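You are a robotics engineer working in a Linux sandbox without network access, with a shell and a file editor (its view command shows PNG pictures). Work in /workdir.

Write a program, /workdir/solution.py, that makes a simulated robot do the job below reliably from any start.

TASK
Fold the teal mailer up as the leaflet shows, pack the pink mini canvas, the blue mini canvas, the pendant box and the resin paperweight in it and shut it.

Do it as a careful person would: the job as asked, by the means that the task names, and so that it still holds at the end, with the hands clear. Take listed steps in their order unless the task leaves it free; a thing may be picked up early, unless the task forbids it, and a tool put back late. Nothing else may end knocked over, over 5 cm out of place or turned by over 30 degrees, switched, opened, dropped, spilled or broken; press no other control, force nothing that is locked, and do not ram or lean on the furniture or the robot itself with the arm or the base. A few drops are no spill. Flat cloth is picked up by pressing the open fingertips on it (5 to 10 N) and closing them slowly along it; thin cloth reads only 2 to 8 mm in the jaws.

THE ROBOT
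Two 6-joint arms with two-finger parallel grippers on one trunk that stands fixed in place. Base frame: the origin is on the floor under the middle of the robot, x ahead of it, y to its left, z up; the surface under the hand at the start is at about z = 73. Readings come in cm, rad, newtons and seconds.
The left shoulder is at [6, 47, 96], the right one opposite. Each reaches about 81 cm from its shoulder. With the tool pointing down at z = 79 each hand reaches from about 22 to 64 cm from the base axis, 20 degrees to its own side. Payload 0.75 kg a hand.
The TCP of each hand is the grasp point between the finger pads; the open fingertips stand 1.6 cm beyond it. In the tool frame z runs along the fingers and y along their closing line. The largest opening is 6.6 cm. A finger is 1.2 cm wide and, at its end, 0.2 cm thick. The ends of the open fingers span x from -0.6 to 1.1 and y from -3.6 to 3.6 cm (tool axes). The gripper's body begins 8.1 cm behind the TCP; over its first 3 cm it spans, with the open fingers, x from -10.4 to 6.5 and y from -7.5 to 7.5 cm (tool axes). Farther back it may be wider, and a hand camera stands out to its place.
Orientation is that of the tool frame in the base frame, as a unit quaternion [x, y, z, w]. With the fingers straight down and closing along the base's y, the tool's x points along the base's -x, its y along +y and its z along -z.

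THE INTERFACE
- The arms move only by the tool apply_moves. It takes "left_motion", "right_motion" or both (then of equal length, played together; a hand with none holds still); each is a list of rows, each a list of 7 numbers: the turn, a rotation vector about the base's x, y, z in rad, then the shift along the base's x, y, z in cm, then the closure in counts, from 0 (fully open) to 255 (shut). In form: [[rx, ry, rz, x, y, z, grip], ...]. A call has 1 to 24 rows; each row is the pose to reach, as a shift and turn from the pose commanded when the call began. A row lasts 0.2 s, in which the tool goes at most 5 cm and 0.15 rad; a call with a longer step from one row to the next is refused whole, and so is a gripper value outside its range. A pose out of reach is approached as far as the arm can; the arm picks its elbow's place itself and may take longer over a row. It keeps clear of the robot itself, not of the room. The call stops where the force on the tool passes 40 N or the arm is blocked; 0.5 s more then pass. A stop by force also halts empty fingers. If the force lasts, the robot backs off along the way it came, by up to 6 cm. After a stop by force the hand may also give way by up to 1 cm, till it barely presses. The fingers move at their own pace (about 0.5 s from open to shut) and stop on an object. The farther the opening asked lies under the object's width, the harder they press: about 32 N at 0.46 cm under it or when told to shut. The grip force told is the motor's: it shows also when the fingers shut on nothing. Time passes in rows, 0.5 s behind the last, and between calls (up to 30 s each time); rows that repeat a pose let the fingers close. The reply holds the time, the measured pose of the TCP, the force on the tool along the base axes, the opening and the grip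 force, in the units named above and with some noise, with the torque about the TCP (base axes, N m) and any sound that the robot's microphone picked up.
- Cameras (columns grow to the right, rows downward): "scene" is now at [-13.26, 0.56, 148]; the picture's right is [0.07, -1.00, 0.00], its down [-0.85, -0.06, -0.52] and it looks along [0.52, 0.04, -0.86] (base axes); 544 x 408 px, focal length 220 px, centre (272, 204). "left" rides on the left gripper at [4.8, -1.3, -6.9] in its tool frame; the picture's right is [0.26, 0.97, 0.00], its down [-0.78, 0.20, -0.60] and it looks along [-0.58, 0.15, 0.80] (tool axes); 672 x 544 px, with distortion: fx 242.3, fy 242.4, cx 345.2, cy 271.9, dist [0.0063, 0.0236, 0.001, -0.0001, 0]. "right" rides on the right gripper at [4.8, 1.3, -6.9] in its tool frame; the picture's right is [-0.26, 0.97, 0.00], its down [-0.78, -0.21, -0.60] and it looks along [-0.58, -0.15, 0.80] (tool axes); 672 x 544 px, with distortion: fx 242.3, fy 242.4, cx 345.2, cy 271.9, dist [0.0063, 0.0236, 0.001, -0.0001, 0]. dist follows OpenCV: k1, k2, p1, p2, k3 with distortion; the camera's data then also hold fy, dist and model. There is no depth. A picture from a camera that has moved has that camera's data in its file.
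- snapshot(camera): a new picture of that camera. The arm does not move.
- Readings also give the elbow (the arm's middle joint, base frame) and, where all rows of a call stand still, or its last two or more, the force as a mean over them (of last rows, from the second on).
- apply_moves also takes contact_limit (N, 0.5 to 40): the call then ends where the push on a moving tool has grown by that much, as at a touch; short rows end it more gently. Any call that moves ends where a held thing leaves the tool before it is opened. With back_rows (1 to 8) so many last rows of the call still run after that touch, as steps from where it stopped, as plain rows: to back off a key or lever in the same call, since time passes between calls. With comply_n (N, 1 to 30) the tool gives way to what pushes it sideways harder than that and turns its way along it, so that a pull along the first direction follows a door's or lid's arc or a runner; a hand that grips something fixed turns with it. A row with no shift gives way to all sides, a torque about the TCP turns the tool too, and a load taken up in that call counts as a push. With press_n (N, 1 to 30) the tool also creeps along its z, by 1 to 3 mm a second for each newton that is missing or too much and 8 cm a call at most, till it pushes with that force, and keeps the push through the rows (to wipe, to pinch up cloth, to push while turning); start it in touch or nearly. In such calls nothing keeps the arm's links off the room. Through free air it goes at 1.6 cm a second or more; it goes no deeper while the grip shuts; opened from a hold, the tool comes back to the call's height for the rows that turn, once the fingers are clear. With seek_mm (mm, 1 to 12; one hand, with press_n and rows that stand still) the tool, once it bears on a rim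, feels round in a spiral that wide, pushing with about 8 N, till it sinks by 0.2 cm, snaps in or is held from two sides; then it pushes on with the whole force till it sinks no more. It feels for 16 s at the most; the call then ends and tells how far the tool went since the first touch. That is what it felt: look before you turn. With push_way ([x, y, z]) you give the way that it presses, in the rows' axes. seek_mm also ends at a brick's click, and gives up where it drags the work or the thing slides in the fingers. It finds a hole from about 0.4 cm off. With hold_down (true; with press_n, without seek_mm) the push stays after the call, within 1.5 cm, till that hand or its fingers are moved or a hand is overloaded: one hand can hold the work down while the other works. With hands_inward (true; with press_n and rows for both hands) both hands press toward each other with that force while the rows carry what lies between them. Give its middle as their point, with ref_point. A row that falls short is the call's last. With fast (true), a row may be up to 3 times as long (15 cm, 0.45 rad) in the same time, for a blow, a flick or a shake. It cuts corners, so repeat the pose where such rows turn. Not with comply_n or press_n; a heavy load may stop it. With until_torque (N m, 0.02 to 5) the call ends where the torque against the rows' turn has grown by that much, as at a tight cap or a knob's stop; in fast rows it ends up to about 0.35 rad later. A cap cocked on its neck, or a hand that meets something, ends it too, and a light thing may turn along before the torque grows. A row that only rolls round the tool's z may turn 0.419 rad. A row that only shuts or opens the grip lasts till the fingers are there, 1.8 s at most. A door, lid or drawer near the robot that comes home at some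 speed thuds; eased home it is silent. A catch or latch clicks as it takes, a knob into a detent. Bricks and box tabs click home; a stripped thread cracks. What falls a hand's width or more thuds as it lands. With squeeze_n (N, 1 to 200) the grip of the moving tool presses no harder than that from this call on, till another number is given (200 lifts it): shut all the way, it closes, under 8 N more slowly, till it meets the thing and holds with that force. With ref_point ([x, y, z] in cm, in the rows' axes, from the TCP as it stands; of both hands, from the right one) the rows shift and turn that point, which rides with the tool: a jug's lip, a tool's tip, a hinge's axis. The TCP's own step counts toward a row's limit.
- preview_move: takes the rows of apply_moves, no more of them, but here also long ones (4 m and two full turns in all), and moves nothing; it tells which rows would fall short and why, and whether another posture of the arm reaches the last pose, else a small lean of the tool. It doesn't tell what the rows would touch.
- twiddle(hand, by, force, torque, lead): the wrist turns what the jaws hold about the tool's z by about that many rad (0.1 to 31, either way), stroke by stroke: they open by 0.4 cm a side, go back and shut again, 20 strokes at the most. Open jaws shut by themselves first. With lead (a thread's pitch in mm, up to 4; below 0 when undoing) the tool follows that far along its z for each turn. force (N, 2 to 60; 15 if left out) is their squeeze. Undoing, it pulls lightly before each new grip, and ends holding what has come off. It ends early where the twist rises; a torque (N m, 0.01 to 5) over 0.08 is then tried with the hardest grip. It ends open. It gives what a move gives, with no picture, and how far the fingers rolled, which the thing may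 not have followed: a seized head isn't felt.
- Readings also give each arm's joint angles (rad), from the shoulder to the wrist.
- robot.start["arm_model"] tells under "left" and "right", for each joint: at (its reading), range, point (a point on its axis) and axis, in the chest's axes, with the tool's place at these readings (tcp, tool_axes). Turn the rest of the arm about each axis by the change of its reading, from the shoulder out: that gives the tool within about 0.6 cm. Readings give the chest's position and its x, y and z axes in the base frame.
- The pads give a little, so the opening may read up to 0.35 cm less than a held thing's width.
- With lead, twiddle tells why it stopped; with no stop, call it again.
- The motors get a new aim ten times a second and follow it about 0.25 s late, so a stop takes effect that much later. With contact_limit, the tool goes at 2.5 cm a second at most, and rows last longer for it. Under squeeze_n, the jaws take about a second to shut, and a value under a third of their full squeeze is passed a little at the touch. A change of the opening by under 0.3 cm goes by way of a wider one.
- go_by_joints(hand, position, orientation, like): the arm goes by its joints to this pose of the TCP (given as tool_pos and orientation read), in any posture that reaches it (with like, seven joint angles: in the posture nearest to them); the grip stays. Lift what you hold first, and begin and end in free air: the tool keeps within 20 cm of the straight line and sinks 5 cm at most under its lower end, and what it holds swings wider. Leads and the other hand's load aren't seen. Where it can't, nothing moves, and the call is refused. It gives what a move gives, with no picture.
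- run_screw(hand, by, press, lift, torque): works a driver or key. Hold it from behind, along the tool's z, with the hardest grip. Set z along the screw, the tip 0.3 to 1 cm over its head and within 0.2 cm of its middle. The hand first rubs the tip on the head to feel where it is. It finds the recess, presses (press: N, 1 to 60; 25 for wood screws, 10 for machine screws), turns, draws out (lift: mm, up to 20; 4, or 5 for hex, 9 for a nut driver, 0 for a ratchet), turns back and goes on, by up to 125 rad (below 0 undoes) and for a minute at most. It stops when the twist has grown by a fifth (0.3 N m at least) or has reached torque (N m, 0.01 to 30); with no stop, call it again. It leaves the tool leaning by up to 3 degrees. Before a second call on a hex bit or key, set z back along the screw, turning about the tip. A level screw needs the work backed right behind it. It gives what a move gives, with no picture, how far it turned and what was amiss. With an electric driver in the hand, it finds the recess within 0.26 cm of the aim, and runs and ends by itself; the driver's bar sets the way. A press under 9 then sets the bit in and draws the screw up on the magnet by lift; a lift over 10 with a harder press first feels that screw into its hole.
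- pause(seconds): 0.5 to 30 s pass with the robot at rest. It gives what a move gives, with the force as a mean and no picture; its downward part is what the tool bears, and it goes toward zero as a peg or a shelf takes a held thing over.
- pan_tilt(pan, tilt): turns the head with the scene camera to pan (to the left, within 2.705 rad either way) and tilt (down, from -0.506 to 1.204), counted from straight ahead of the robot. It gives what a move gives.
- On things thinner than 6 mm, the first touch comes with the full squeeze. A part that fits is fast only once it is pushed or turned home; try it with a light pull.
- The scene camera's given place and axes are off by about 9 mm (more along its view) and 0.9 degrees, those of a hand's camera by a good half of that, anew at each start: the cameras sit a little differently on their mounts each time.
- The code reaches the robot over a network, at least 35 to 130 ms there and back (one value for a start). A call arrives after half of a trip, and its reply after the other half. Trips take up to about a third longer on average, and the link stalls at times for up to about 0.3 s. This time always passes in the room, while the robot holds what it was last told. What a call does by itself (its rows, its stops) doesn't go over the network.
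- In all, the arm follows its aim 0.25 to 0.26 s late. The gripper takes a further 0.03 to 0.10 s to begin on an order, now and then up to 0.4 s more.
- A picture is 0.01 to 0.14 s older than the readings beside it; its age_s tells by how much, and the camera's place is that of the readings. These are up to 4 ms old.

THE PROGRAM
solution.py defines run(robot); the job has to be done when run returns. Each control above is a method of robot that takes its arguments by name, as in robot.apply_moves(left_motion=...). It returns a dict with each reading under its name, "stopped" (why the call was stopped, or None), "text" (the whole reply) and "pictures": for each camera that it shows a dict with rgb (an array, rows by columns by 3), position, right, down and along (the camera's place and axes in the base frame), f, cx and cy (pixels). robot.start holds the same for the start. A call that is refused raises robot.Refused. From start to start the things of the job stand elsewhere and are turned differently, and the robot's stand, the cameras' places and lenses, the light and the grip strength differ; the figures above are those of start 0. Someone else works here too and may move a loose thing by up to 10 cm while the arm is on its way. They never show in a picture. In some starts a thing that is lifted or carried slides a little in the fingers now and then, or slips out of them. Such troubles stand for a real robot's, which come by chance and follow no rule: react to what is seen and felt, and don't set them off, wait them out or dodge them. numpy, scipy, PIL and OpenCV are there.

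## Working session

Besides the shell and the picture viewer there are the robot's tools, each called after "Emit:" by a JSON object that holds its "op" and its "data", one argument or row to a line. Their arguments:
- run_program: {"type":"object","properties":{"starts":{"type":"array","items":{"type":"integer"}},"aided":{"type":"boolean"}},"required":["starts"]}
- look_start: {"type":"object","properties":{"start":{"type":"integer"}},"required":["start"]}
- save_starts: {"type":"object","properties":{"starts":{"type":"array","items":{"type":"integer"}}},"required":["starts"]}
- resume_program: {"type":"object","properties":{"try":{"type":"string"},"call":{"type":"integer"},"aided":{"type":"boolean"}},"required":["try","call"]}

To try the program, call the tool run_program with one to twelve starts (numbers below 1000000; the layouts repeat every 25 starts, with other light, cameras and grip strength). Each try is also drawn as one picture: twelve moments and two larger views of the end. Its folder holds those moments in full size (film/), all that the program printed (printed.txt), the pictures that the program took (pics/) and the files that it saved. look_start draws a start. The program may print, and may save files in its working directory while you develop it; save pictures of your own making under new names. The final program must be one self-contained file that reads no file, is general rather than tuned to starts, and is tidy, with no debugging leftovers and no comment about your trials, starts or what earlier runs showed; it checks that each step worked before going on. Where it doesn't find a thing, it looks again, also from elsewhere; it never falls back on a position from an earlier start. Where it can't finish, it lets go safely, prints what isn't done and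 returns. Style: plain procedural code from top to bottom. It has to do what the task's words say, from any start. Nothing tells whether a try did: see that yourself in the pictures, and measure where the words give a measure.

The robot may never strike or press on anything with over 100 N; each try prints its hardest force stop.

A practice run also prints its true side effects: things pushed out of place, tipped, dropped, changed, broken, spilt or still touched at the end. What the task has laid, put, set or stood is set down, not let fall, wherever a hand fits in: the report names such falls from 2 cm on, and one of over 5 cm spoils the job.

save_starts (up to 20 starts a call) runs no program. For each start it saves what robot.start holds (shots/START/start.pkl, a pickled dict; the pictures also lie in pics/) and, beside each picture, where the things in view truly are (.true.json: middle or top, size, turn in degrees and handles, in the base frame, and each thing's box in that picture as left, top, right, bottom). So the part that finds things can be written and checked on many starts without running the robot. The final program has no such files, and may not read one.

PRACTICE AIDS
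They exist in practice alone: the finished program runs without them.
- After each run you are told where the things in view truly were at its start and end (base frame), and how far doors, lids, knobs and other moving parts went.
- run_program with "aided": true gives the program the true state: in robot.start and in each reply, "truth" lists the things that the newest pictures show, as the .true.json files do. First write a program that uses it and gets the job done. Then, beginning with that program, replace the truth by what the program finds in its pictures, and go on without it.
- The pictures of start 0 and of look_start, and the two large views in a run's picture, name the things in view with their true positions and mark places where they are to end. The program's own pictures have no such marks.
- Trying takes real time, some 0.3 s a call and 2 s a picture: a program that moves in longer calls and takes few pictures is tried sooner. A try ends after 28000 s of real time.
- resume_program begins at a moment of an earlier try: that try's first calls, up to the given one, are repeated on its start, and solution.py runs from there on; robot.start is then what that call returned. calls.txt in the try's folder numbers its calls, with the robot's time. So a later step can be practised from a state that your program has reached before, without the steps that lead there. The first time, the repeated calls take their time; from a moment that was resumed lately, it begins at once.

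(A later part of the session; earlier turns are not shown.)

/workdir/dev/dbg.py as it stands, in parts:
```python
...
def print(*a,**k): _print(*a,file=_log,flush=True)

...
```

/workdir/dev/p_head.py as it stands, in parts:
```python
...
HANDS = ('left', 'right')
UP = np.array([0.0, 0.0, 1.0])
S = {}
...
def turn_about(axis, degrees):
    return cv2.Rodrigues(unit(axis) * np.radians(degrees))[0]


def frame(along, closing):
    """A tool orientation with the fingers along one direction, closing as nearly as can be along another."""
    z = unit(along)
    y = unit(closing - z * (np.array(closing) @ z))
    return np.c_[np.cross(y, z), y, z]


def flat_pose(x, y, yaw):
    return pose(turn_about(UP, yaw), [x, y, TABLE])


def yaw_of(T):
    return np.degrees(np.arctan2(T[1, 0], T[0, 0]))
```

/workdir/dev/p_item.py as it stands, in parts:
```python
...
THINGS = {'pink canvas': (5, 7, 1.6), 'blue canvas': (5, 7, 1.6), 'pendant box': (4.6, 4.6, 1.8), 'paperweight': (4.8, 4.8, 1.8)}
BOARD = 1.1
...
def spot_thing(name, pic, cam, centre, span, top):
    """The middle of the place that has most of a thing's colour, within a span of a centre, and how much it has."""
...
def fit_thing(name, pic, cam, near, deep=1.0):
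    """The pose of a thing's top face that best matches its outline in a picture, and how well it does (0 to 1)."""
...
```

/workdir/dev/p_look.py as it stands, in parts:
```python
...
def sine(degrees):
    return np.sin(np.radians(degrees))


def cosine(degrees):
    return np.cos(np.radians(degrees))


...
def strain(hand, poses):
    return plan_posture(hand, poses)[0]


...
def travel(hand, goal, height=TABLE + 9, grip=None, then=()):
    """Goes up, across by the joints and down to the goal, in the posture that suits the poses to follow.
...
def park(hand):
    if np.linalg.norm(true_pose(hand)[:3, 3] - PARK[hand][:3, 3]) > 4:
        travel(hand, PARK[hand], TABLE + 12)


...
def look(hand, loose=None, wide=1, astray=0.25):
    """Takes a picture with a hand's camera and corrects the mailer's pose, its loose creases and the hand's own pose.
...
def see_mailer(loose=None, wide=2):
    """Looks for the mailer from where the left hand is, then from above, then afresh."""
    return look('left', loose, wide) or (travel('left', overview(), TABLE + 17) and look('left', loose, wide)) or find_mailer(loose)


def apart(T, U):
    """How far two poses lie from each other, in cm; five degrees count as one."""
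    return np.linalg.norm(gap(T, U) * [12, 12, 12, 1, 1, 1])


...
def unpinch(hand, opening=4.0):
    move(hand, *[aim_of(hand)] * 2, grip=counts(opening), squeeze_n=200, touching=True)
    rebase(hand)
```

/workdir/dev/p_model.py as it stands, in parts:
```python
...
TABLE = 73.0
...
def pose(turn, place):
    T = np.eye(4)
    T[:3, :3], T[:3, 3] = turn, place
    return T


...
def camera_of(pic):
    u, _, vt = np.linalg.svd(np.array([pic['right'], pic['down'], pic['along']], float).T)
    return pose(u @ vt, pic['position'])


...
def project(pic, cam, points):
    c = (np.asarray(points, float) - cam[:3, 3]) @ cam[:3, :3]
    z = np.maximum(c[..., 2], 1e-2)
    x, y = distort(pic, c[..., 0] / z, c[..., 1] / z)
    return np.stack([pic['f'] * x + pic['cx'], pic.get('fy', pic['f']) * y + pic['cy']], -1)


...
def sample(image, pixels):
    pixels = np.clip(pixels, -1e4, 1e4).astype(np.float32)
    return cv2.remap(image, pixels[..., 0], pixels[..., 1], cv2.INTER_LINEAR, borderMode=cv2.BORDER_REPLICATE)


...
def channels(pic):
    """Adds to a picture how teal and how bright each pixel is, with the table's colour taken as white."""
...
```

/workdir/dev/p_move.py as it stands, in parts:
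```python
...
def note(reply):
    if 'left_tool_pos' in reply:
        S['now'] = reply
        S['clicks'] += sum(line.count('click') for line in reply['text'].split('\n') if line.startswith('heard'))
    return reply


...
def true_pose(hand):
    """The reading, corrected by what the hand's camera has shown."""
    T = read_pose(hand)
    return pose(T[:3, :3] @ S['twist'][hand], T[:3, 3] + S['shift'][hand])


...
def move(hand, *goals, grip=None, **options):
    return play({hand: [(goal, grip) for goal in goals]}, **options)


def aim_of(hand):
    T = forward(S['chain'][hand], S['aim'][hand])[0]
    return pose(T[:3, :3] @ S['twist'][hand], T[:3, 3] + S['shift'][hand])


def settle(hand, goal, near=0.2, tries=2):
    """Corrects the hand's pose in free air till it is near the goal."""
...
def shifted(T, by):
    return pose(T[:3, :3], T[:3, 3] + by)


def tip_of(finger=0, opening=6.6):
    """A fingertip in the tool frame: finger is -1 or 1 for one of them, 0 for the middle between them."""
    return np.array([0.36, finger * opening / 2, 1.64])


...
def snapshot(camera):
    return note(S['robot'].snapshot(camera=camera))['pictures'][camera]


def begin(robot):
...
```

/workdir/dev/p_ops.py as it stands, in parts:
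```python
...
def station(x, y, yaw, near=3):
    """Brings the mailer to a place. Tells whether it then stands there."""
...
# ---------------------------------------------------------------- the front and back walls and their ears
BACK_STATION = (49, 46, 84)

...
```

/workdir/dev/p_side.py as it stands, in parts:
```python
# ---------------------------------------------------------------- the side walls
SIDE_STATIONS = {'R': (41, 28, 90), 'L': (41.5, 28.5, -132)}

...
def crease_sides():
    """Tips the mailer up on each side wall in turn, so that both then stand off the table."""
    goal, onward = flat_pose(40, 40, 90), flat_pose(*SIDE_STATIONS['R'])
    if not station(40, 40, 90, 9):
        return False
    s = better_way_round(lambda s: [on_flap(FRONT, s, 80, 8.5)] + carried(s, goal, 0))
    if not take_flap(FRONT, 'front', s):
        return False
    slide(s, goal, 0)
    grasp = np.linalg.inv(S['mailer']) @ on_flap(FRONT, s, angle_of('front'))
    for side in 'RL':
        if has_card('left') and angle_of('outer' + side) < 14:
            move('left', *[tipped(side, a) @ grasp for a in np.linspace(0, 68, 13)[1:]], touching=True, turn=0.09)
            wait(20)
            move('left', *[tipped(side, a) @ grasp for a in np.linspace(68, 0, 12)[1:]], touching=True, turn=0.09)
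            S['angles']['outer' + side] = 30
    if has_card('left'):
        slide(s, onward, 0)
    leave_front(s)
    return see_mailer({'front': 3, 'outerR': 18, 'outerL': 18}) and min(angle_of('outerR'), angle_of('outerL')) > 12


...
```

```bash
cd /workdir/dev; cat p_item.py p_pack.py; echo ------; cat dbg.py; echo -----; cat off.py last.sh lk.py
```

```text
# ---------------------------------------------------------------- finding the things to pack
# name -> width, length, height
THINGS = {'pink canvas': (5, 7, 1.6), 'blue canvas': (5, 7, 1.6), 'pendant box': (4.6, 4.6, 1.8), 'paperweight': (4.8, 4.8, 1.8)}
BOARD = 1.1


def colour_of(name, pic):
    """How well each pixel has the colour that marks a thing, from 0 to 1."""
    white = channels(pic)['white']
    r, g, b = np.moveaxis(white / (white.sum(2, keepdims=True) + 0.15), 2, 0)
    lit = np.clip((white.max(2) - 0.2) * 8, 0, 1)

    def above(value, low, span):
        return np.clip((value - low) / span, 0, 1)

    if name == 'pink canvas':
        return lit * above(r - g, 0.04, 0.1) * above(b - g + 0.12 * (r - g), -0.01, 0.03)
    if name == 'blue canvas':
        return lit * above(b - r, 0.03, 0.08) * above(b - g - 0.12 * (g - r), 0.0, 0.04)
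    redness = (r - g) / np.maximum(r - b, 0.05)
    if name == 'pendant box':
        return above(white[..., 0], 0.5, 0.15) * above(r - b, 0.09, 0.05) * above(redness, 0.34, 0.05) * above(-redness, -0.59, 0.05)
    return lit * above(r - b, 0.04, 0.08) * above(redness, 0.57, 0.05) * above(-redness, -0.98, 0.1)


def spot_thing(name, pic, cam, centre, span, top):
    """The middle of the place that has most of a thing's colour, within a span of a centre, and how much it has."""
    xs, ys = (middle + np.arange(-half, half + 0.01, 0.25) for middle, half in zip(centre, span))
    grid = np.stack(np.broadcast_arrays(xs[:, None], ys, top), -1)
    uv = project(pic, cam, grid)
    marks = sample(colour_of(name, pic).astype(np.float32), uv) * in_picture(pic, uv, 2)
    disc = cv2.getStructuringElement(cv2.MORPH_ELLIPSE, (25, 25)).astype(np.float32)
    ring = np.pad(disc, 10) - 0.7 * (cv2.getStructuringElement(cv2.MORPH_ELLIPSE, (45, 45)) - cv2.dilate(np.pad(disc, 10), np.ones((7, 7))))
    score = cv2.GaussianBlur(cv2.filter2D(marks.astype(np.float32), -1, ring / disc.sum()), (0, 0), 2)
    return grid[np.unravel_index(score.argmax(), score.shape)], score.max()


def rim_of(name):
    """Points round a thing's top face, and their outward normals."""
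    width, length, _ = THINGS[name]
    if name == 'paperweight':
        normals = np.array([(cosine(a), sine(a), 0) for a in range(0, 360, 8)])
        return normals * width / 2, normals
    along = np.linspace(-0.44, 0.44, 12)
    points = [(s * width / 2, f * length, 0) for s in (-1, 1) for f in along] + [(f * width, s * length / 2, 0) for s in (-1, 1) for f in along]
    return np.array(points), np.repeat([(-1, 0, 0), (1, 0, 0), (0, -1, 0), (0, 1, 0)], 12, 0).astype(float)


def fit_thing(name, pic, cam, near, deep=1.0):
    """The pose of a thing's top face that best matches its outline in a picture, and how well it does (0 to 1)."""
    points, normals = rim_of(name)
    white, marks = channels(pic)['white'], colour_of(name, pic).astype(np.float32)
    sight = unit(near - cam[:3, 3])

    def score(trials, reach):
        c, s = np.cos(trials[:, 3:4]), np.sin(trials[:, 3:4])

        def turned(rim):
            return np.stack([c * rim[:, 0] - s * rim[:, 1], s * rim[:, 0] + c * rim[:, 1], c * rim[:, 2]], -1)

        out = turned(normals)
        rim = turned(points) + (near + trials[:, :3] * (1, 1, 0) + trials[:, 2:3] * sight / sight[2])[:, None]
        rim[..., 2] -= THINGS[name][2] * (np.sum((cam[:3, 3] - rim) * out, -1) > 0)
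        inner, outer = (sample(white, project(pic, cam, rim + d * out)) for d in (-reach, reach))
        step = np.clip(np.abs(inner - outer).max(2) / 0.12, 0, 1) * (np.minimum(inner.max(2), outer.max(2)) > 0.25)
        step -= 0.7 * sample(marks, project(pic, cam, rim + 0.5 * out))
        return step.mean(1) - 0.04 * np.sum(trials[:, :2] ** 2, 1) - 0.02 * trials[:, 2] ** 2

    def grid(*axes):
        return np.array(np.meshgrid(*axes)).reshape(4, -1).T

    turns = [0] if name == 'paperweight' else np.radians(np.arange(0, 90 if name == 'pendant box' else 180, 6))
    trials = grid(*[np.arange(-1.2, 1.21, 0.3)] * 2, [-deep, 0, deep], turns)
    best = trials[score(trials, 0.25).argmax()]
    for size, reach in ((0.12, 0.16), (0.06, 0.1), (0.04, 0.08)):
        steps = np.arange(-2, 3) * size
        trials = best + grid(steps, steps, 3 * steps * deep, steps / 4 * (len(turns) > 1))
        scores = score(trials, reach)
        best = trials[scores >= scores.max() - 0.01].mean(0)
    return pose(turn_about(UP, np.degrees(best[3])), near + best[:3] * (1, 1, 0) + best[2] * sight / sight[2]), scores.max()


# ---------------------------------------------------------------- packing
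# name -> where its top is to be in the mailer frame: the canvases side by side, the small things on them
BERTHS = {'pink canvas': (-3.1, 0.2, 1.88), 'blue canvas': (3.1, 0.2, 1.88), 'pendant box': (-3.0, 0.2, 3.68), 'paperweight': (3.0, 0.2, 3.68)}
SYMMETRY = {'pink canvas': 180, 'blue canvas': 180, 'pendant box': 90, 'paperweight': 30}
LEAST_COLOUR = {'pink canvas': 0.03, 'blue canvas': 0.12, 'pendant box': 0.2, 'paperweight': 0.06}


def hold_of(name, way, pitch):
    """The tool's pose on a thing, in the frame of its top face, with the wrist leaning toward the camera's side by pitch."""
    turn = turn_about(UP, way) @ frame(-UP, [-1, 0, 0]) @ turn_about([0, 1, 0], -pitch)
    return pose(turn, UP * (0.4 - THINGS[name][2]) - turn @ tip_of())


def see_thing(name):
    """A thing's pose and the picture of the head's camera that shows it, or None."""
    for pan, tilt in ((0.0, 0.98), (-0.35, 0.9), (0.45, 0.95)):
        note(S['robot'].pan_tilt(pan=pan, tilt=tilt))
        pic = snapshot('scene')
        spot, share = spot_thing(name, pic, camera_of(pic), (45, 4), (23, 44), TABLE + THINGS[name][2] + BOARD / 2)
        if share > LEAST_COLOUR[name]:
            return fit_thing(name, pic, camera_of(pic), spot, 0)[0], pic
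    return None, pic


def look_at_thing(hand, name, near):
    """A thing's pose as a hand's camera shows it, turned as nearly as its shape allows like the pose expected; or None."""
    pic = snapshot(hand)
    cam = true_pose(hand) @ S['mount'][hand]
    spot, share = spot_thing(name, pic, cam, near[:2, 3], (12, 12), near[2, 3])
    T, match = fit_thing(name, pic, cam, spot)
    print('   thing', name, 'share %.2f match %.2f' % (share, match), T[:3, 3], '%.0f' % yaw_of(T), 'true', thing_truth(name))
    pickle.dump(dict(pic=pic['rgb'], meta={k: v for k, v in pic.items() if np.size(v) < 20}, cam=cam, near=near, T=T, name=name, true=thing_truth(name)), open('thing%03d.pkl' % NC[0], 'wb'))
    if share < LEAST_COLOUR[name] or match < 0.45:
        return None
    top = np.clip(T[2, 3] + 0.25 - THINGS[name][2], TABLE - 0.1, TABLE + BOARD + 0.3) + THINGS[name][2]
    period = SYMMETRY[name]
    turn = 0 if name == 'paperweight' else (yaw_of(T) - yaw_of(near) + period / 2) % period - period / 2
    return pose(turn_about(UP, yaw_of(near) + turn), [*T[:2, 3], top])


def holds(hand, name):
    return abs(S['now'][hand + '_grip_width'] - THINGS[name][0]) < 0.7


def choose_hold(name, T):
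    """The hand and the hold that take a thing most easily. The left hand with a pitch of 25 can pack it straight away."""
    best = np.inf, None
    for cost, hand, pitch, skew in ((0, 'left', 25, 0), (1.0, 'right', 25, 0), (1.3, 'right', 38, 0), (1.4, 'left', 38, 0),
                                    (1.8, 'right', 38, 18), (1.8, 'right', 38, -18), (1.9, 'left', 38, 18), (1.9, 'left', 38, -18)):
        for way in range(skew, 360 + skew, SYMMETRY[name]):
            grasp = T @ hold_of(name, way, pitch)
            if cost < best[0] and reach_of(hand, grasp) < 61:
                ease = cost + strain(hand, [shifted(grasp, 5 * UP), grasp]) + 0.02 * max(0, reach_of(hand, grasp) - 50)
                best = min(best, (ease, (hand, way, pitch)), key=lambda b: b[0])
    return best[1]


def reach_of(hand, T):
    """How far the wrist is from the shoulder."""
    return np.linalg.norm(T[:3, 3] - 20 * T[:3, 2] - S['chain'][hand]['points'][1])


def take_thing(hand, name, T, hold):
    """Looks at a thing from just above, grasps and lifts it. Gives its pose as seen, and whether the hand has it."""
    travel(hand, shifted(T @ hold, 5 * UP), grip=0, then=[T @ hold])
    seen = look_at_thing(hand, name, T)
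    if seen is None or np.linalg.norm(gap(seen, T) * [0, 0, 12, 1, 1, 0]) > 5:
        return seen, False
    if np.linalg.norm(gap(seen, T) * [0, 0, 12, 1, 1, 0]) > 1.5:
        move(hand, shifted(seen @ hold, 4 * UP))
        again = look_at_thing(hand, name, seen)
        seen = seen if again is None else again
    grasp = seen @ hold
    move(hand, shifted(grasp, 2.2 * UP))
    settle(hand, shifted(grasp, 2.2 * UP))
    move(hand, grasp, step=1.2)
    settle(hand, grasp, 0.3, 1)
    move(hand, *[aim_of(hand)] * 6, grip=255, squeeze_n=20, touching=True)
    show('gripped', hand)
    if not holds(hand, name):
        let_go(hand, 6.6)
        return seen, False
    move(hand, shifted(grasp, 3.2 * UP))
    return seen, holds(hand, name)


def let_go(hand, opening, rise=6):
    move(hand, *[aim_of(hand)] * 3, grip=counts(opening), squeeze_n=200, touching=True)
    rebase(hand)
    move(hand, shifted(aim_of(hand), rise * UP))


def set_down(hand, name, T, opening):
    """Lowers what the hand holds till the tool is at a pose, and lets go. Tells whether the hand still had it there."""
    move(hand, shifted(T, 1.5 * UP), step=2.5)
    settle(hand, shifted(T, 1.5 * UP))
    move(hand, shifted(T, -0.2 * UP), step=1, touching=True)
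    had = holds(hand, name)
    show('down', hand); snapshot(hand); print('   true', thing_truth(name))
    let_go(hand, opening, 8)
    return had


def relay_place(hand, name, hold, pic, error):
    """A clear place on the table where this hand can set a thing down and the left hand can easily take it.
    error is how far things truly lie from where the picture of the head's camera shows them."""
    ring = np.array([(r * cosine(a), r * sine(a), 0) for r in (0, 2.5, 4.5, 6) for a in range(0, 360, 20)])
    shoulder = S['chain'][hand]['points'][1]
    options = []
    for x in np.arange(29.0, 50, 1.5):
        for y in np.arange(-3.0, 17, 1.5):
            place = np.array([x, y, TABLE + THINGS[name][2]])
            colour = sample(channels(pic)['white'], project(pic, camera_of(pic), (ring + [x, y, TABLE] - error)[None]))[0]
            taken = np.mean((colour.min(1) < 0.72) | (np.ptp(colour, axis=1) > 0.15))
            facing = np.degrees(np.arctan2(*(shoulder - place)[1::-1]) - np.arctan2(hold[1, 0], hold[0, 0]))
            T = pose(turn_about(UP, facing), place)
            far = min(reach_of('left', T @ hold_of(name, way, 25)) for way in range(0, 360, SYMMETRY[name]))
            options.append((30 * taken + max(0, reach_of(hand, T @ hold) - 56) + max(0, far - 54) + 0.3 * max(0, y - 11) + 0.3 * max(0, 33 - x), T))
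    return min(options, key=lambda o: o[0])[1]


def berth_of(name):
    return S['mailer'] @ pose(np.eye(3), BERTHS[name])


def stow(name):
    """Carries what the left hand holds into the mailer. Tells whether it then lies there."""
    hold = hold_of(name, 0, 25)

    def over(x, y):
        return S['mailer'] @ pose(np.eye(3), [x, y, 7.6 + THINGS[name][2]]) @ hold

    travel('left', over(15, -7), TABLE + 6, then=[over(*BERTHS[name][:2]), berth_of(name) @ hold])
    if not (holds('left', name) and see_mailer({'back': 2, 'lid': 2}, 2)):
        return False
    move('left', over(*BERTHS[name][:2]))
    look('left', {'back': 2, 'lid': 2})
    if not (holds('left', name) and set_down('left', name, berth_of(name) @ hold, THINGS[name][0] + 0.75)):
        return False
    move('left', over(BERTHS[name][0], -2), grip=0)
    return see_mailer({'back': 2, 'lid': 2}) and lies_inside(name, look_at_thing('left', name, berth_of(name)))


def lies_inside(name, T):
    return T is not None and (np.abs((np.linalg.inv(S['mailer']) @ T)[:2, 3]) < (7, 4.5)).all()


def pack(name):
    T = None
    for attempt in range(8):
        if T is None:
            for hand in HANDS[attempt == 0:]:
                park(hand)
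            T, pic = see_thing(name)
            if T is None or lies_inside(name, T):
                return T is not None
            rough = T
            print('scene', name, T[:3, 3], yaw_of(T), thing_truth(name))
        choice = choose_hold(name, T)
        print('choice', choice)
        if choice is None:
            return False
        hand, way, pitch = choice
        if hand == 'left' or true_pose('left')[1, 3] < 28:
            park('right' if hand == 'left' else 'left')
        hold = hold_of(name, way, pitch)
        T, taken = take_thing(hand, name, T, hold)
        if taken and (hand, pitch) == ('left', 25):
            if stow(name):
                return True
            T = None
        elif taken:
            error = (T - rough)[:3, 3] * (1, 1, 0)
            T = relay_place(hand, name, hold, pic, error if np.linalg.norm(error) < 4.5 else 0 * error)
            print('relay to', T[:3, 3], yaw_of(T))
            travel(hand, shifted(T @ hold, 4.3 * UP), TABLE + 6, then=[T @ hold])
            if not (holds(hand, name) and set_down(hand, name, T @ hold, 6.6)):
                T = None
    return False
------
import pickle,time,os
np.set_printoptions(precision=2,suppress=True,linewidth=200)
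TR={}
_note=note
def note(r):
    for e in r.get('truth',[]): TR[e['name']]=e
    if 'truth' in r: S['truth']=r['truth']
    if 'heard' in r.get('text',''): print('   HEARD',NC[0],[l for l in r['text'].split('\n') if 'heard' in l])
    if r.get('stopped'): print('  STOP',NC[0],str(r['stopped'])[:130])
    elif 'text' in r:
        x=[l for l in extra(r) if 'heard' not in l]
        if x: print('   TEXT',NC[0],x)
    return _note(r)
SHORT={'front wall':'front','back wall':'back','lid':'lid','tuck flap':'tuck'}
for _s,_S in (('left','L'),('right','R')):
    for _a,_b in (('front ear','fear'),('back ear','bear'),('outer wall','outer'),('wall top','top'),('inner wall','inner'),('lid wing','wing')): SHORT[_s+' '+_a]=_b+_S
def tangles(cur=True):
    return {SHORT[e['name'][12:]]:e['now'] for e in (S.get('truth',[]) if cur else TR.values()) if 'now' in e}
def fmt(d,lim=1.5): return ' '.join(f"{n}={a:.0f}" for n,a in sorted(d.items()) if abs(a)>=lim)
def angs():
    m=TR.get('teal mailer'); s='' if m is None else f"{m['centre']} y{m['yaw']:.0f} t{m['tilt']:.0f} "
    return s+fmt(tangles())
def extra(r):
    return [l[:260] for l in r['text'].split('\n') if not any(l.startswith(k) for k in ('t:','left_','right_','chest','head','left joints','right joints','stops so','stopped in','taken'))]
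def show(tag,h='left',tip=None):
    r=S['now']; tip=tip_of() if tip is None else tip
    print(f"{NC[0]} {tag} {h[0]} {where(h,tip).round(1)} F{np.array(r[h+'_ft_force']).round(0)} w{r[h+'_grip_width']:.1f} | {angs()}",*extra(r))
def true_mailer():
    m=TR['teal mailer']; S['mailer']=flat_pose(*m['centre'][:2],m['yaw'])
_look=look; NL=[0]
def look(hand,*a,**k):
    t=time.process_time(); M0=S['mailer']; A0=dict(S['angles']); g0=np.linalg.inv(M0)@true_pose(hand)@S['mount'][hand]
    ok=_look(hand,*a,**k); pic,cam,ang,n,tot,w=S['fit']; M=S['mailer']; m=TR.get('teal mailer'); ta=tangles()
    e='' if m is None else f"err {M[:2,3]-m['centre'][:2]} {wrap(yaw_of(M)-m['yaw']):.1f}"
    d=' '.join(f"{q}={v:.0f}"+(f"({ta[q]:.0f})" if q in ta else '') for q,v in ang.items() if q in ((a[0] if a else k.get('loose')) or {}))
    print(f"{NC[0]} look{NL[0]} {hand[0]} {'ok' if ok else 'FAIL'} {n}/{tot} {e} {d} tw{np.degrees(w[3:6]).round(1)} sh{w[6:].round(1)} {time.process_time()-t:.1f}s")
    pickle.dump(dict(pic={q:v for q,v in pic.items() if q not in('white','teal','light','is_teal','grid')},guess=g0,before=A0,cam=cam,angles=ang,args=(a,k),truth=tangles(False),hand=hand,ok=ok),open(f'look{NL[0]:03d}.pkl','wb')); NL[0]+=1
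    if not ok and CHEAT:
        snapshot('scene'); true_mailer(); S['angles'].update(tangles()); return True
    return ok
CHEAT=False
NC=[0]
class Spy:
    def __init__(s,r): s.r=r; s.start=r.start; s.Refused=r.Refused
    def __getattr__(s,n):
        def f(**k):
            NC[0]+=1
            try: r=getattr(s.r,n)(**k)
            except s.Refused as e: print('  REFUSED',NC[0],n,str(e)[:200]); raise
            if n=='go_by_joints': print('  joints',NC[0],k['hand'],np.degrees(k['like']).round(),'->',np.degrees(r[k['hand']+'_joint angles']).round(),'t',S['now']['t'],r['t'])
            return r
        return f
def checkpoint(name):
    print('CHECKPOINT',name,NC[0],'t',S['now']['t'])
    pickle.dump(({k:v for k,v in S.items() if k not in('robot','now','fit')},NC[0],TR),open(f'cp_{name}.pkl','wb'))
def restore(robot,path):
    st,NC[0],tr=pickle.load(open(path,'rb')); S.update(st); TR.update(tr); S['robot']=Spy(robot); note(robot.start); S.setdefault('usual',dict(S['twist'])); S.setdefault('unsure',{'left':1.3,'right':3.5})
_print=print; _log=open('log.txt','a')
def print(*a,**k): _print(*a,file=_log,flush=True)

def rep(t,tip=None,cam='left',h='left'):
    snapshot(cam); show(t,h,tip=tip)
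def both(t,tip=None,side='L'):
    a={}
    if S['grip']['right']>200: snapshot('right'); a=tangles()
    snapshot('left'); a.update(tangles()); r=S['now']; m=TR['teal mailer']
    print(f"{NC[0]} {t} {where('left',corner() if tip is None else tip).round(1)} F{np.array(r['left_ft_force']).round(0)} R{np.array(r['right_ft_force']).round(0)} w{r['left_grip_width']:.2f} | {m['centre']} y{m['yaw']:.0f} t{m['tilt']:.0f}",' '.join(f'{k}={v:.1f}' for k,v in sorted(a.items()) if k in('front','back','lid') or k[-1]==side))
def thing_truth(name):
    e=TR.get({'pink canvas':'pink mini canvas','blue canvas':'blue mini canvas','paperweight':'resin paperweight'}.get(name,name))
    return None if e is None else (e['centre'][:2],e['foot_top_z'][1],e['yaw'],e['tilt'])
def lidrep(t):
    a={}
    for c in ('scene','left'): snapshot(c); a.update(tangles())
    r=S['now']; m=TR['teal mailer']
    print(f"{NC[0]} {t} F{np.array(r['left_ft_force']).round(0)} e{(S['mailer'][:3,:3].T@gap(true_pose('left'),aim_of('left'))[3:]).round(1)}{np.degrees(S['mailer'][:3,:3].T@gap(true_pose('left'),aim_of('left'))[:3]).round(0)} w{r['left_grip_width']:.2f} | {m['centre']} y{m['yaw']:.0f} t{m['tilt']:.0f}",' '.join(f'{k}={v:.1f}' for k,v in sorted(a.items()) if k in('front','back','lid','tuck','wingL','wingR')))
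-----
import pickle
for f in 'p_head p_model p_see p_finger p_arm p_move p_look p_ops p_side p_item p_pack p_shut'.split(): exec(open(f'/workdir/dev/{f}.py').read())
np.set_printoptions(precision=2,suppress=True,linewidth=200)
def cp(path):
    st,_,tr=pickle.load(open('/workdir/runs/'+path+'.pkl','rb')); S.update(st); return tr
def _box(x,y,z,d=0.9):
    g=np.array(np.meshgrid(*[np.linspace(a,b,int((b-a)/d)+2) for a,b in (x,y,z)],indexing='ij')).reshape(3,-1).T
    lo,hi=g.min(0),g.max(0); return g[((g==lo)|(g==hi)).any(1)]
PARTS={'rail':_box((-2,2.3),(-7.5,7.5),(-11.7,-8.1)),'cube':_box((4,6.5),(-2.3,2.3),(-10,-7)),'wrist':_box((-2.5,2.5),(-2.5,2.5),(-24,-11.7)),
 'box':_box((-2.2,2.2),(-2.3,2.3),(-1.6,1.6))@turn_about([0,1,0],-30).T+[-8.5,0,-10.9]}
def finger_points(w,s):
    P=[]
    for t in np.arange(0,9.7,0.5):
        x0,x1=max(-0.2-0.03*t-0.3*max(0,t-3),-1.8),min(0.85+0.21*t,1.9); y1=min(0.2+0.416*t,3.1)
        P+=[(x,s*(w/2+y),1.64-t) for x in np.linspace(x0,x1,4) for y in np.linspace(0,y1,4)]
    return np.array(P)
FAR=[cv2.distanceTransform((CHART!=k).astype(np.uint8),cv2.DIST_L2,5)/20 for k in range(len(NAMES))]
def clearance(T,angles,w=0.3,skip=(),skip_fingers=()):
    """T: tool pose in the mailer frame -> sorted list of (gap, part, panel)"""
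    out=[]; sh=fold(angles)
    for part,P in {**PARTS,'f+':finger_points(w,1),'f-':finger_points(w,-1)}.items():
        Q=P@T[:3,:3].T+T[:3,3]; out.append((round(Q[:,2].min(),1),part,'table'))
        for k,n in enumerate(NAMES):
            if n in skip or (part[0]=='f' and n in skip_fingers): continue
            L=(Q-sh[1][k])@sh[0][k]; c=np.clip((L[:,0]+24)*20,0,959).astype(int); r=np.clip((L[:,1]+14)*20,0,899).astype(int)
            out.append((round(max(0,np.hypot(FAR[k][r,c],L[:,2]).min()-0.14),1),part,n))
    return sorted(out)
def rel(T): return np.linalg.inv(S['mailer'])@T
def worst(lst,n=3): return ' '.join(f'{g:.1f}:{p}/{q}' for g,p,q in lst[:n])
HANDPTS=np.vstack(list(PARTS.values()))[::7]
def trouble(hand,poses,detail=False):
    bad,q=plan_posture(hand,poses); qs=[]; T=as_read(hand,poses[0]); keep=0
    if bad>3 and not detail: return bad
    for goal in poses:
        for T in between(T,as_read(hand,goal),8,0.3):
            if detail: q=inverse(S['chain'][hand],T,q)[0]; qs.append(q)
            P=HANDPTS@T[:3,:3].T+T[:3,3]; low=P[P[:,2]<90]
            keep=max(keep,0.3*max(0,22-low[:,0].min()) if len(low) else 0)
    return (bad+keep,np.degrees(np.array(qs))) if detail else bad+keep
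def footprint(M,angles):
    P=rim_points(fold(angles),np.array([0,0,50.]),RIM)[0]@M[:3,:3].T+M[:3,3]; return P.min(0),P.max(0)
#!/bin/bash
# last.sh [grep -v pattern] : logs of the newest run
cd /workdir; date; n=$(ls -d runs/* | tail -1 | sed 's/_.*//'); for d in ${n}_*; do echo "== $d"; grep -v -E "${1:-^$}" $d/log.txt | cut -c1-${2:-230}; done
import sys
from v import *
ims=[]
for f in sys.argv[2:]:
    r,n=f.split(':'); d=pickle.load(open(glob.glob(f'/workdir/runs/{r}*/look{int(n):03d}.pkl')[0],'rb'))
    ims.append(draw(d['pic'],d['cam'],d['angles'],float(sys.argv[1]),True))
tile(ims,2 if len(ims)!=3 and len(ims)<5 else 3)
```

```bash
cd /workdir/dev; cp p_pack.py bak2/p_pack_old.py
python3 - <<'E'
import re
s=open('p_ops.py').read()
s=s.replace("BACK_STATION = (49, 46, 84)","BACK_STATION = (48, 45, 87)")
open('p_ops.py','w').write(s)
s=open('p_side.py').read()
s=s.replace("'L': (41.5, 28.5, -132)","'L': (40.5, 28.5, -129)")
s=s.replace("flat_pose(40, 40, 90), flat","flat_pose(39, 41.5, 86), flat").replace("station(40, 40, 90, 9)","station(39, 41.5, 86, 9)")
open('p_side.py','w').write(s)
E
cat > p_pack.py <<'E'


# ---------------------------------------------------------------- packing
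# name -> where its top is to be in the mailer frame: the canvases side by side, the small things on them
BERTHS = {'pink canvas': (-3.1, 0.2, 1.88), 'blue canvas': (3.1, 0.2, 1.88), 'pendant box': (-3.0, 0.2, 3.68), 'paperweight': (3.0, 0.2, 3.68)}
SYMMETRY = {'pink canvas': 180, 'blue canvas': 180, 'pendant box': 90, 'paperweight': 30}
LEAST_COLOUR = {'pink canvas': 0.03, 'blue canvas': 0.12, 'pendant box': 0.2, 'paperweight': 0.06}


def hold_of(name, way, pitch):
    """The tool's pose on a thing, in the frame of its top face, with the wrist leaning toward the camera's side by pitch."""
    turn = turn_about(UP, way) @ frame(-UP, [-1, 0, 0]) @ turn_about([0, 1, 0], -pitch)
    return pose(turn, UP * (0.4 - THINGS[name][2]) - turn @ tip_of())


def covered(pic, place, radii):
    """The share of some rings round a place on the table at which a picture of the head's camera does not show the bare table."""
    rings = np.array([(r * cosine(a), r * sine(a), 0) for r in radii for a in range(0, 360, 20)])
    colour = sample(channels(pic)['white'], project(pic, camera_of(pic), (rings + [*place[:2], TABLE])[None]))[0]
    return np.mean((colour.min(1) < 0.72) | (np.ptp(colour, axis=1) > 0.15))


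def see_thing(name):
    """A thing's pose, on the board or on the bare table, and the picture of the head's camera that shows it; or None."""
    for pan, tilt in ((0.0, 0.98), (-0.35, 0.9), (0.45, 0.95)):
        note(S['robot'].pan_tilt(pan=pan, tilt=tilt))
        pic = snapshot('scene')
        spot, share = spot_thing(name, pic, camera_of(pic), (45, 4), (23, 44), TABLE + THINGS[name][2] + BOARD / 2)
        if share > LEAST_COLOUR[name]:
            T = fit_thing(name, pic, camera_of(pic), spot, 0)[0]
            T[2, 3] = TABLE + THINGS[name][2] + BOARD * (covered(pic, T[:2, 3] + (0.8, 0), [5.2]) > 0.35)
            return T, pic
    return None, pic


def look_at_thing(hand, name, near):
    """A thing's pose as a hand's camera shows it, turned as nearly as its shape allows like the pose expected; or None."""
    pic = snapshot(hand)
    cam = true_pose(hand) @ S['mount'][hand]
    spot, share = spot_thing(name, pic, cam, near[:2, 3], (12, 12), near[2, 3])
    T, match = fit_thing(name, pic, cam, spot, 0.4)
    if share < LEAST_COLOUR[name] or match < 0.45:
        return None
    period = SYMMETRY[name]
    turn = 0 if name == 'paperweight' else (yaw_of(T) - yaw_of(near) + period / 2) % period - period / 2
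    return pose(turn_about(UP, yaw_of(near) + turn), [*T[:2, 3], near[2, 3]])


def holds(hand, name):
    return abs(S['now'][hand + '_grip_width'] - THINGS[name][0]) < 0.7


def reach_of(hand, T):
    """How far the wrist is from the shoulder."""
    return np.linalg.norm(T[:3, 3] - 20 * T[:3, 2] - S['chain'][hand]['points'][1])


def choose_hold(name, T):
    """The hand and the hold that take a thing most easily. The left hand with a pitch of 25 can pack it straight away."""
    best = np.inf, None
    for cost, hand, pitch, skew in ((0, 'left', 25, 0), (1.0, 'right', 25, 0), (1.3, 'right', 38, 0), (1.4, 'left', 38, 0),
                                    (1.8, 'right', 38, 18), (1.8, 'right', 38, -18), (1.9, 'left', 38, 18), (1.9, 'left', 38, -18)):
        for way in range(skew, 360 + skew, SYMMETRY[name]):
            grasp = T @ hold_of(name, way, pitch)
            if cost < best[0] and reach_of(hand, grasp) < 61:
                ease = cost + strain(hand, [shifted(grasp, 5 * UP), grasp]) + 0.02 * max(0, reach_of(hand, grasp) - 50)
                best = min(best, (ease, (hand, way, pitch)), key=lambda b: b[0])
    return best[1]


def let_go(hand, opening, rise=6):
    unpinch(hand, opening)
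    move(hand, shifted(aim_of(hand), rise * UP))


def take_thing(hand, name, T, hold):
    """Looks at a thing from just above, grasps and lifts it. Gives the pose at which it lay, or None if the hand does not have it."""
    S['shift'][hand], S['twist'][hand] = np.zeros(3), S['usual'][hand]
    travel(hand, shifted(T @ hold, 5 * UP), grip=0, then=[T @ hold])
    seen = look_at_thing(hand, name, T)
    if seen is None or apart(seen, T) > 8 or strain(hand, [seen @ hold]) > 3.5:
        return None
    if apart(seen, T) > 1.5:
        move(hand, shifted(seen @ hold, 4 * UP))
        again = look_at_thing(hand, name, seen)
        seen = seen if again is None else again
    grasp = seen @ hold
    move(hand, shifted(grasp, 2.2 * UP))
    settle(hand, shifted(grasp, 2.2 * UP))
    move(hand, grasp, step=1.2)
    settle(hand, grasp, 0.3, 1)
    move(hand, *[aim_of(hand)] * 6, grip=255, squeeze_n=20, touching=True)
    if holds(hand, name):
        move(hand, shifted(grasp, 3.2 * UP))
    if holds(hand, name):
        return seen
    let_go(hand, 6.6)
    return None


def set_down(hand, name, T, opening):
    """Lowers what the hand holds till the tool is at a pose, and lets go. Tells whether the hand still had it there."""
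    move(hand, shifted(T, 1.5 * UP), step=2.5)
    settle(hand, shifted(T, 1.5 * UP))
    move(hand, shifted(T, -0.2 * UP), step=1, touching=True)
    had = holds(hand, name)
    let_go(hand, opening, 8)
    return had


def relay_place(hand, name, hold, pic, error):
    """A clear place on the table where this hand can set a thing down and the left hand can easily take it.
    error is how far things truly lie from where the picture of the head's camera shows them."""
    shoulder = S['chain'][hand]['points'][1]
    options = []
    for x in np.arange(30.0, 50, 1.5):
        for y in np.arange(-3.0, 17, 1.5):
            place = np.array([x, y, TABLE + THINGS[name][2]])
            facing = np.degrees(np.arctan2(*(shoulder - place)[1::-1]) - np.arctan2(hold[1, 0], hold[0, 0]))
            T = pose(turn_about(UP, facing), place)
            far = min(reach_of('left', T @ hold_of(name, way, 25)) for way in range(0, 360, SYMMETRY[name]))
            options.append((30 * covered(pic, place - error, (0, 2.5, 4.5, 6)) + max(0, reach_of(hand, T @ hold) - 56) + max(0, far - 54)
                            + 0.3 * max(0, y - 11) + 0.5 * max(0, 34 - x), T))
    return min(options, key=lambda o: o[0])[1]


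def berth_of(name):
    return S['mailer'] @ pose(np.eye(3), BERTHS[name])


def lies_inside(T):
    return T is not None and (np.abs((np.linalg.inv(S['mailer']) @ T)[:2, 3]) < (7, 4.5)).all()


def stow(name):
    """Carries what the left hand holds into the mailer. Tells whether it then lies there."""
    hold = hold_of(name, 0, 25)

    def over(x, y):
        return S['mailer'] @ pose(np.eye(3), [x, y, 7.6 + THINGS[name][2]]) @ hold

    travel('left', over(15, -7), TABLE + 6, then=[over(*BERTHS[name][:2]), berth_of(name) @ hold])
    if not (holds('left', name) and see_mailer({'back': 2, 'lid': 2})):
        return False
    travel('left', over(*BERTHS[name][:2]), TABLE, then=[berth_of(name) @ hold]) if true_pose('left')[2, 3] > TABLE + 15 else move('left', over(*BERTHS[name][:2]))
    look('left', {'back': 2, 'lid': 2})
    if not (holds('left', name) and set_down('left', name, berth_of(name) @ hold, THINGS[name][0] + 0.75)):
        return False
    move('left', over(BERTHS[name][0], -2), grip=0)
    return see_mailer({'back': 2, 'lid': 2}) and lies_inside(look_at_thing('left', name, berth_of(name)))


def pack(name):
    """Puts a thing into the mailer. What the left hand cannot take as it lies is first set down nearer to it."""
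    if not station(44, 37, -65, 4):
        return False
    T = None
    for attempt in range(5):
        if T is None:
            if attempt or true_pose('left')[1, 3] < 22:
                park('left')
            park('right')
            T, pic = see_thing(name)
            if T is None or lies_inside(T):
                return T is not None
        choice = choose_hold(name, T)
        if choice is None:
            return False
        hand, way, pitch = choice
        if hand == 'left' or true_pose('left')[1, 3] < 28:
            park('right' if hand == 'left' else 'left')
        hold = hold_of(name, way, pitch)
        seen = take_thing(hand, name, T, hold)
        if seen is None:
            T = None
        elif (hand, pitch) == ('left', 25):
            if stow(name):
                return True
            T = None
        else:
            error = (seen - T)[:3, 3]
            T = relay_place(hand, name, hold, pic, error * (np.linalg.norm(error) < 4.5))
            travel(hand, shifted(T @ hold, 4.3 * UP), TABLE + 6, then=[T @ hold])
            T = T if holds(hand, name) and set_down(hand, name, T @ hold, 6.6) else None
    return False
E
python3 - <<'E'
s=open('/workdir/dev/p_pack.py').read()
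s=s.replace("""    travel('left', over(*BERTHS[name][:2]), TABLE, then=[berth_of(name) @ hold]) if true_pose('left')[2, 3] > TABLE + 15 else move('left', over(*BERTHS[name][:2]))
""","""    if apart(aim_of('left'), over(15, -7)) > 5:
        travel('left', over(15, -7), TABLE + 6, then=[over(*BERTHS[name][:2]), berth_of(name) @ hold])
    move('left', over(*BERTHS[name][:2]))
""")
open('/workdir/dev/p_pack.py','w').write(s)
E
cat > p_main.py <<'E'


# ---------------------------------------------------------------- the job
def job():
    """The steps in their order: what each is, and the call that does it and tells whether it worked."""
    return [('find the mailer', find_mailer),
            ('fold the front wall up', fold_front),
            ('fold the back wall up and its right ear in', fold_back),
            ('fold the left back ear in', fold_ear, 'bearL'),
            ('fold the left front ear in', fold_ear, 'fearL'),
            ('fold the right front ear in', fold_ear, 'fearR'),
            ('raise the side walls', crease_sides),
            ('lock the right side wall', close_side, 'R'),
            ('lock the left side wall', close_side, 'L'),
            ('bend the right wing of the lid', fold_wing, 'R'),
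            ('bend the left wing of the lid', fold_wing, 'L'),
            *[('pack the ' + name, pack, name) for name in THINGS],
            ('bend the tuck flap', fold_tuck),
            ('shut the lid', shut_lid)]


def clear_hands():
    """Sets down whatever a hand still holds, and takes both hands away."""
    for hand in HANDS:
        if S['grip'][hand] and S['now'][hand + '_grip_width'] > 3.5 and S['now'][hand + '_grip_force'] > 5:
            T = aim_of(hand)
            move(hand, shifted(T, UP * (TABLE + 1 - T[2, 3])), contact_limit=8)
        if S['grip'][hand]:
            unpinch(hand, 6.6)
        park(hand)


def run(robot):
    begin(robot)
    steps = job()
    try:
        park('right')
        while steps and any(steps[0][1](*steps[0][2:]) for _ in range(4)):
            steps.pop(0)
    except robot.Refused as refusal:
        print('A move was refused:', refusal)
    clear_hands()
    print('Not done: ' + ', '.join(step[0] for step in steps) if steps else 'The mailer is folded, packed and shut.')
E
cat > mk.sh <<'E'
#!/bin/bash
cd /workdir/dev; cat p_head.py p_model.py p_see.py p_finger.py p_arm.py p_move.py p_look.py p_ops.py p_side.py p_item.py p_pack.py p_shut.py p_main.py dbg.py "$@" > ../solution.py; python3 -m py_compile ../solution.py; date
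E
sed -i 's/p_pack p_shut/p_pack p_shut p_main/' off.py
python3 -c "import pyflakes" ; ls /workdir/shots | head -30; cat /workdir/runs/083*/calls.txt | tail -5; cat /workdir/runs/083*/printed.txt | tail; cat t30.py
```

```text
0
1
10
11
12
13
14
15
16
17
18
19
2
20
21
22
23
24
3
4
5
6
7
8
9
673 1093.3 s apply_moves
674 1093.3 s snapshot
675 1093.5 s snapshot
676 1096.3 s apply_moves
677 1096.4 s snapshot
exec(open('/workdir/dev/off.py').read()); exec(open('/workdir/dev/p_item.py').read())
cp('074_start14/cp_homeL'); S['twist']={h:np.eye(3) for h in HANDS}; S['shift']={h:np.zeros(3) for h in HANDS}
A=dict(front=87,back=85,**{k+s:v for s in 'LR' for k,v in dict(outer=90,top=82,inner=98,fear=90,bear=90).items()})
def hold_of(name, way, pitch):
    turn = turn_about(UP, way) @ frame(-UP, [1,0,0]) @ turn_about([0,1,0], pitch)
    return pose(turn, [0,0,0.35-THINGS[name][2]] - turn @ tip_of())
for way,p in ((0,15),(180,-20),(180,-25),(180,-30)):
    for y in (-0.3,0.3,0.9):
        T=pose(np.eye(3),[3.4,y,1.88])@hold_of('pink canvas',way,p)
        print(way,p,y,worst([c for c in clearance(T,A,5.9) if c[2] not in('table','floor')],6),'| up6',worst(clearance(shifted(T,6*UP),A,5.9),2))
for st in ((42,35,-90),(44,35,-105),(42,38,-100),(45,38,-100),(46,36,-110),(41.5,28.5,-131)):
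    M=flat_pose(*st); print(st,[round(trouble('left',[shifted(M@pose(np.eye(3),[x,0.3,1.88])@hold_of('pink canvas',180,-25),z*UP) for z in (9,0)]),2) for x in (-3.4,3.4)],footprint(M,A))Traceback (most recent call last):
  File "<string>", line 1, in <module>
    import pyflakes
ModuleNotFoundError: No module named 'pyflakes'
```

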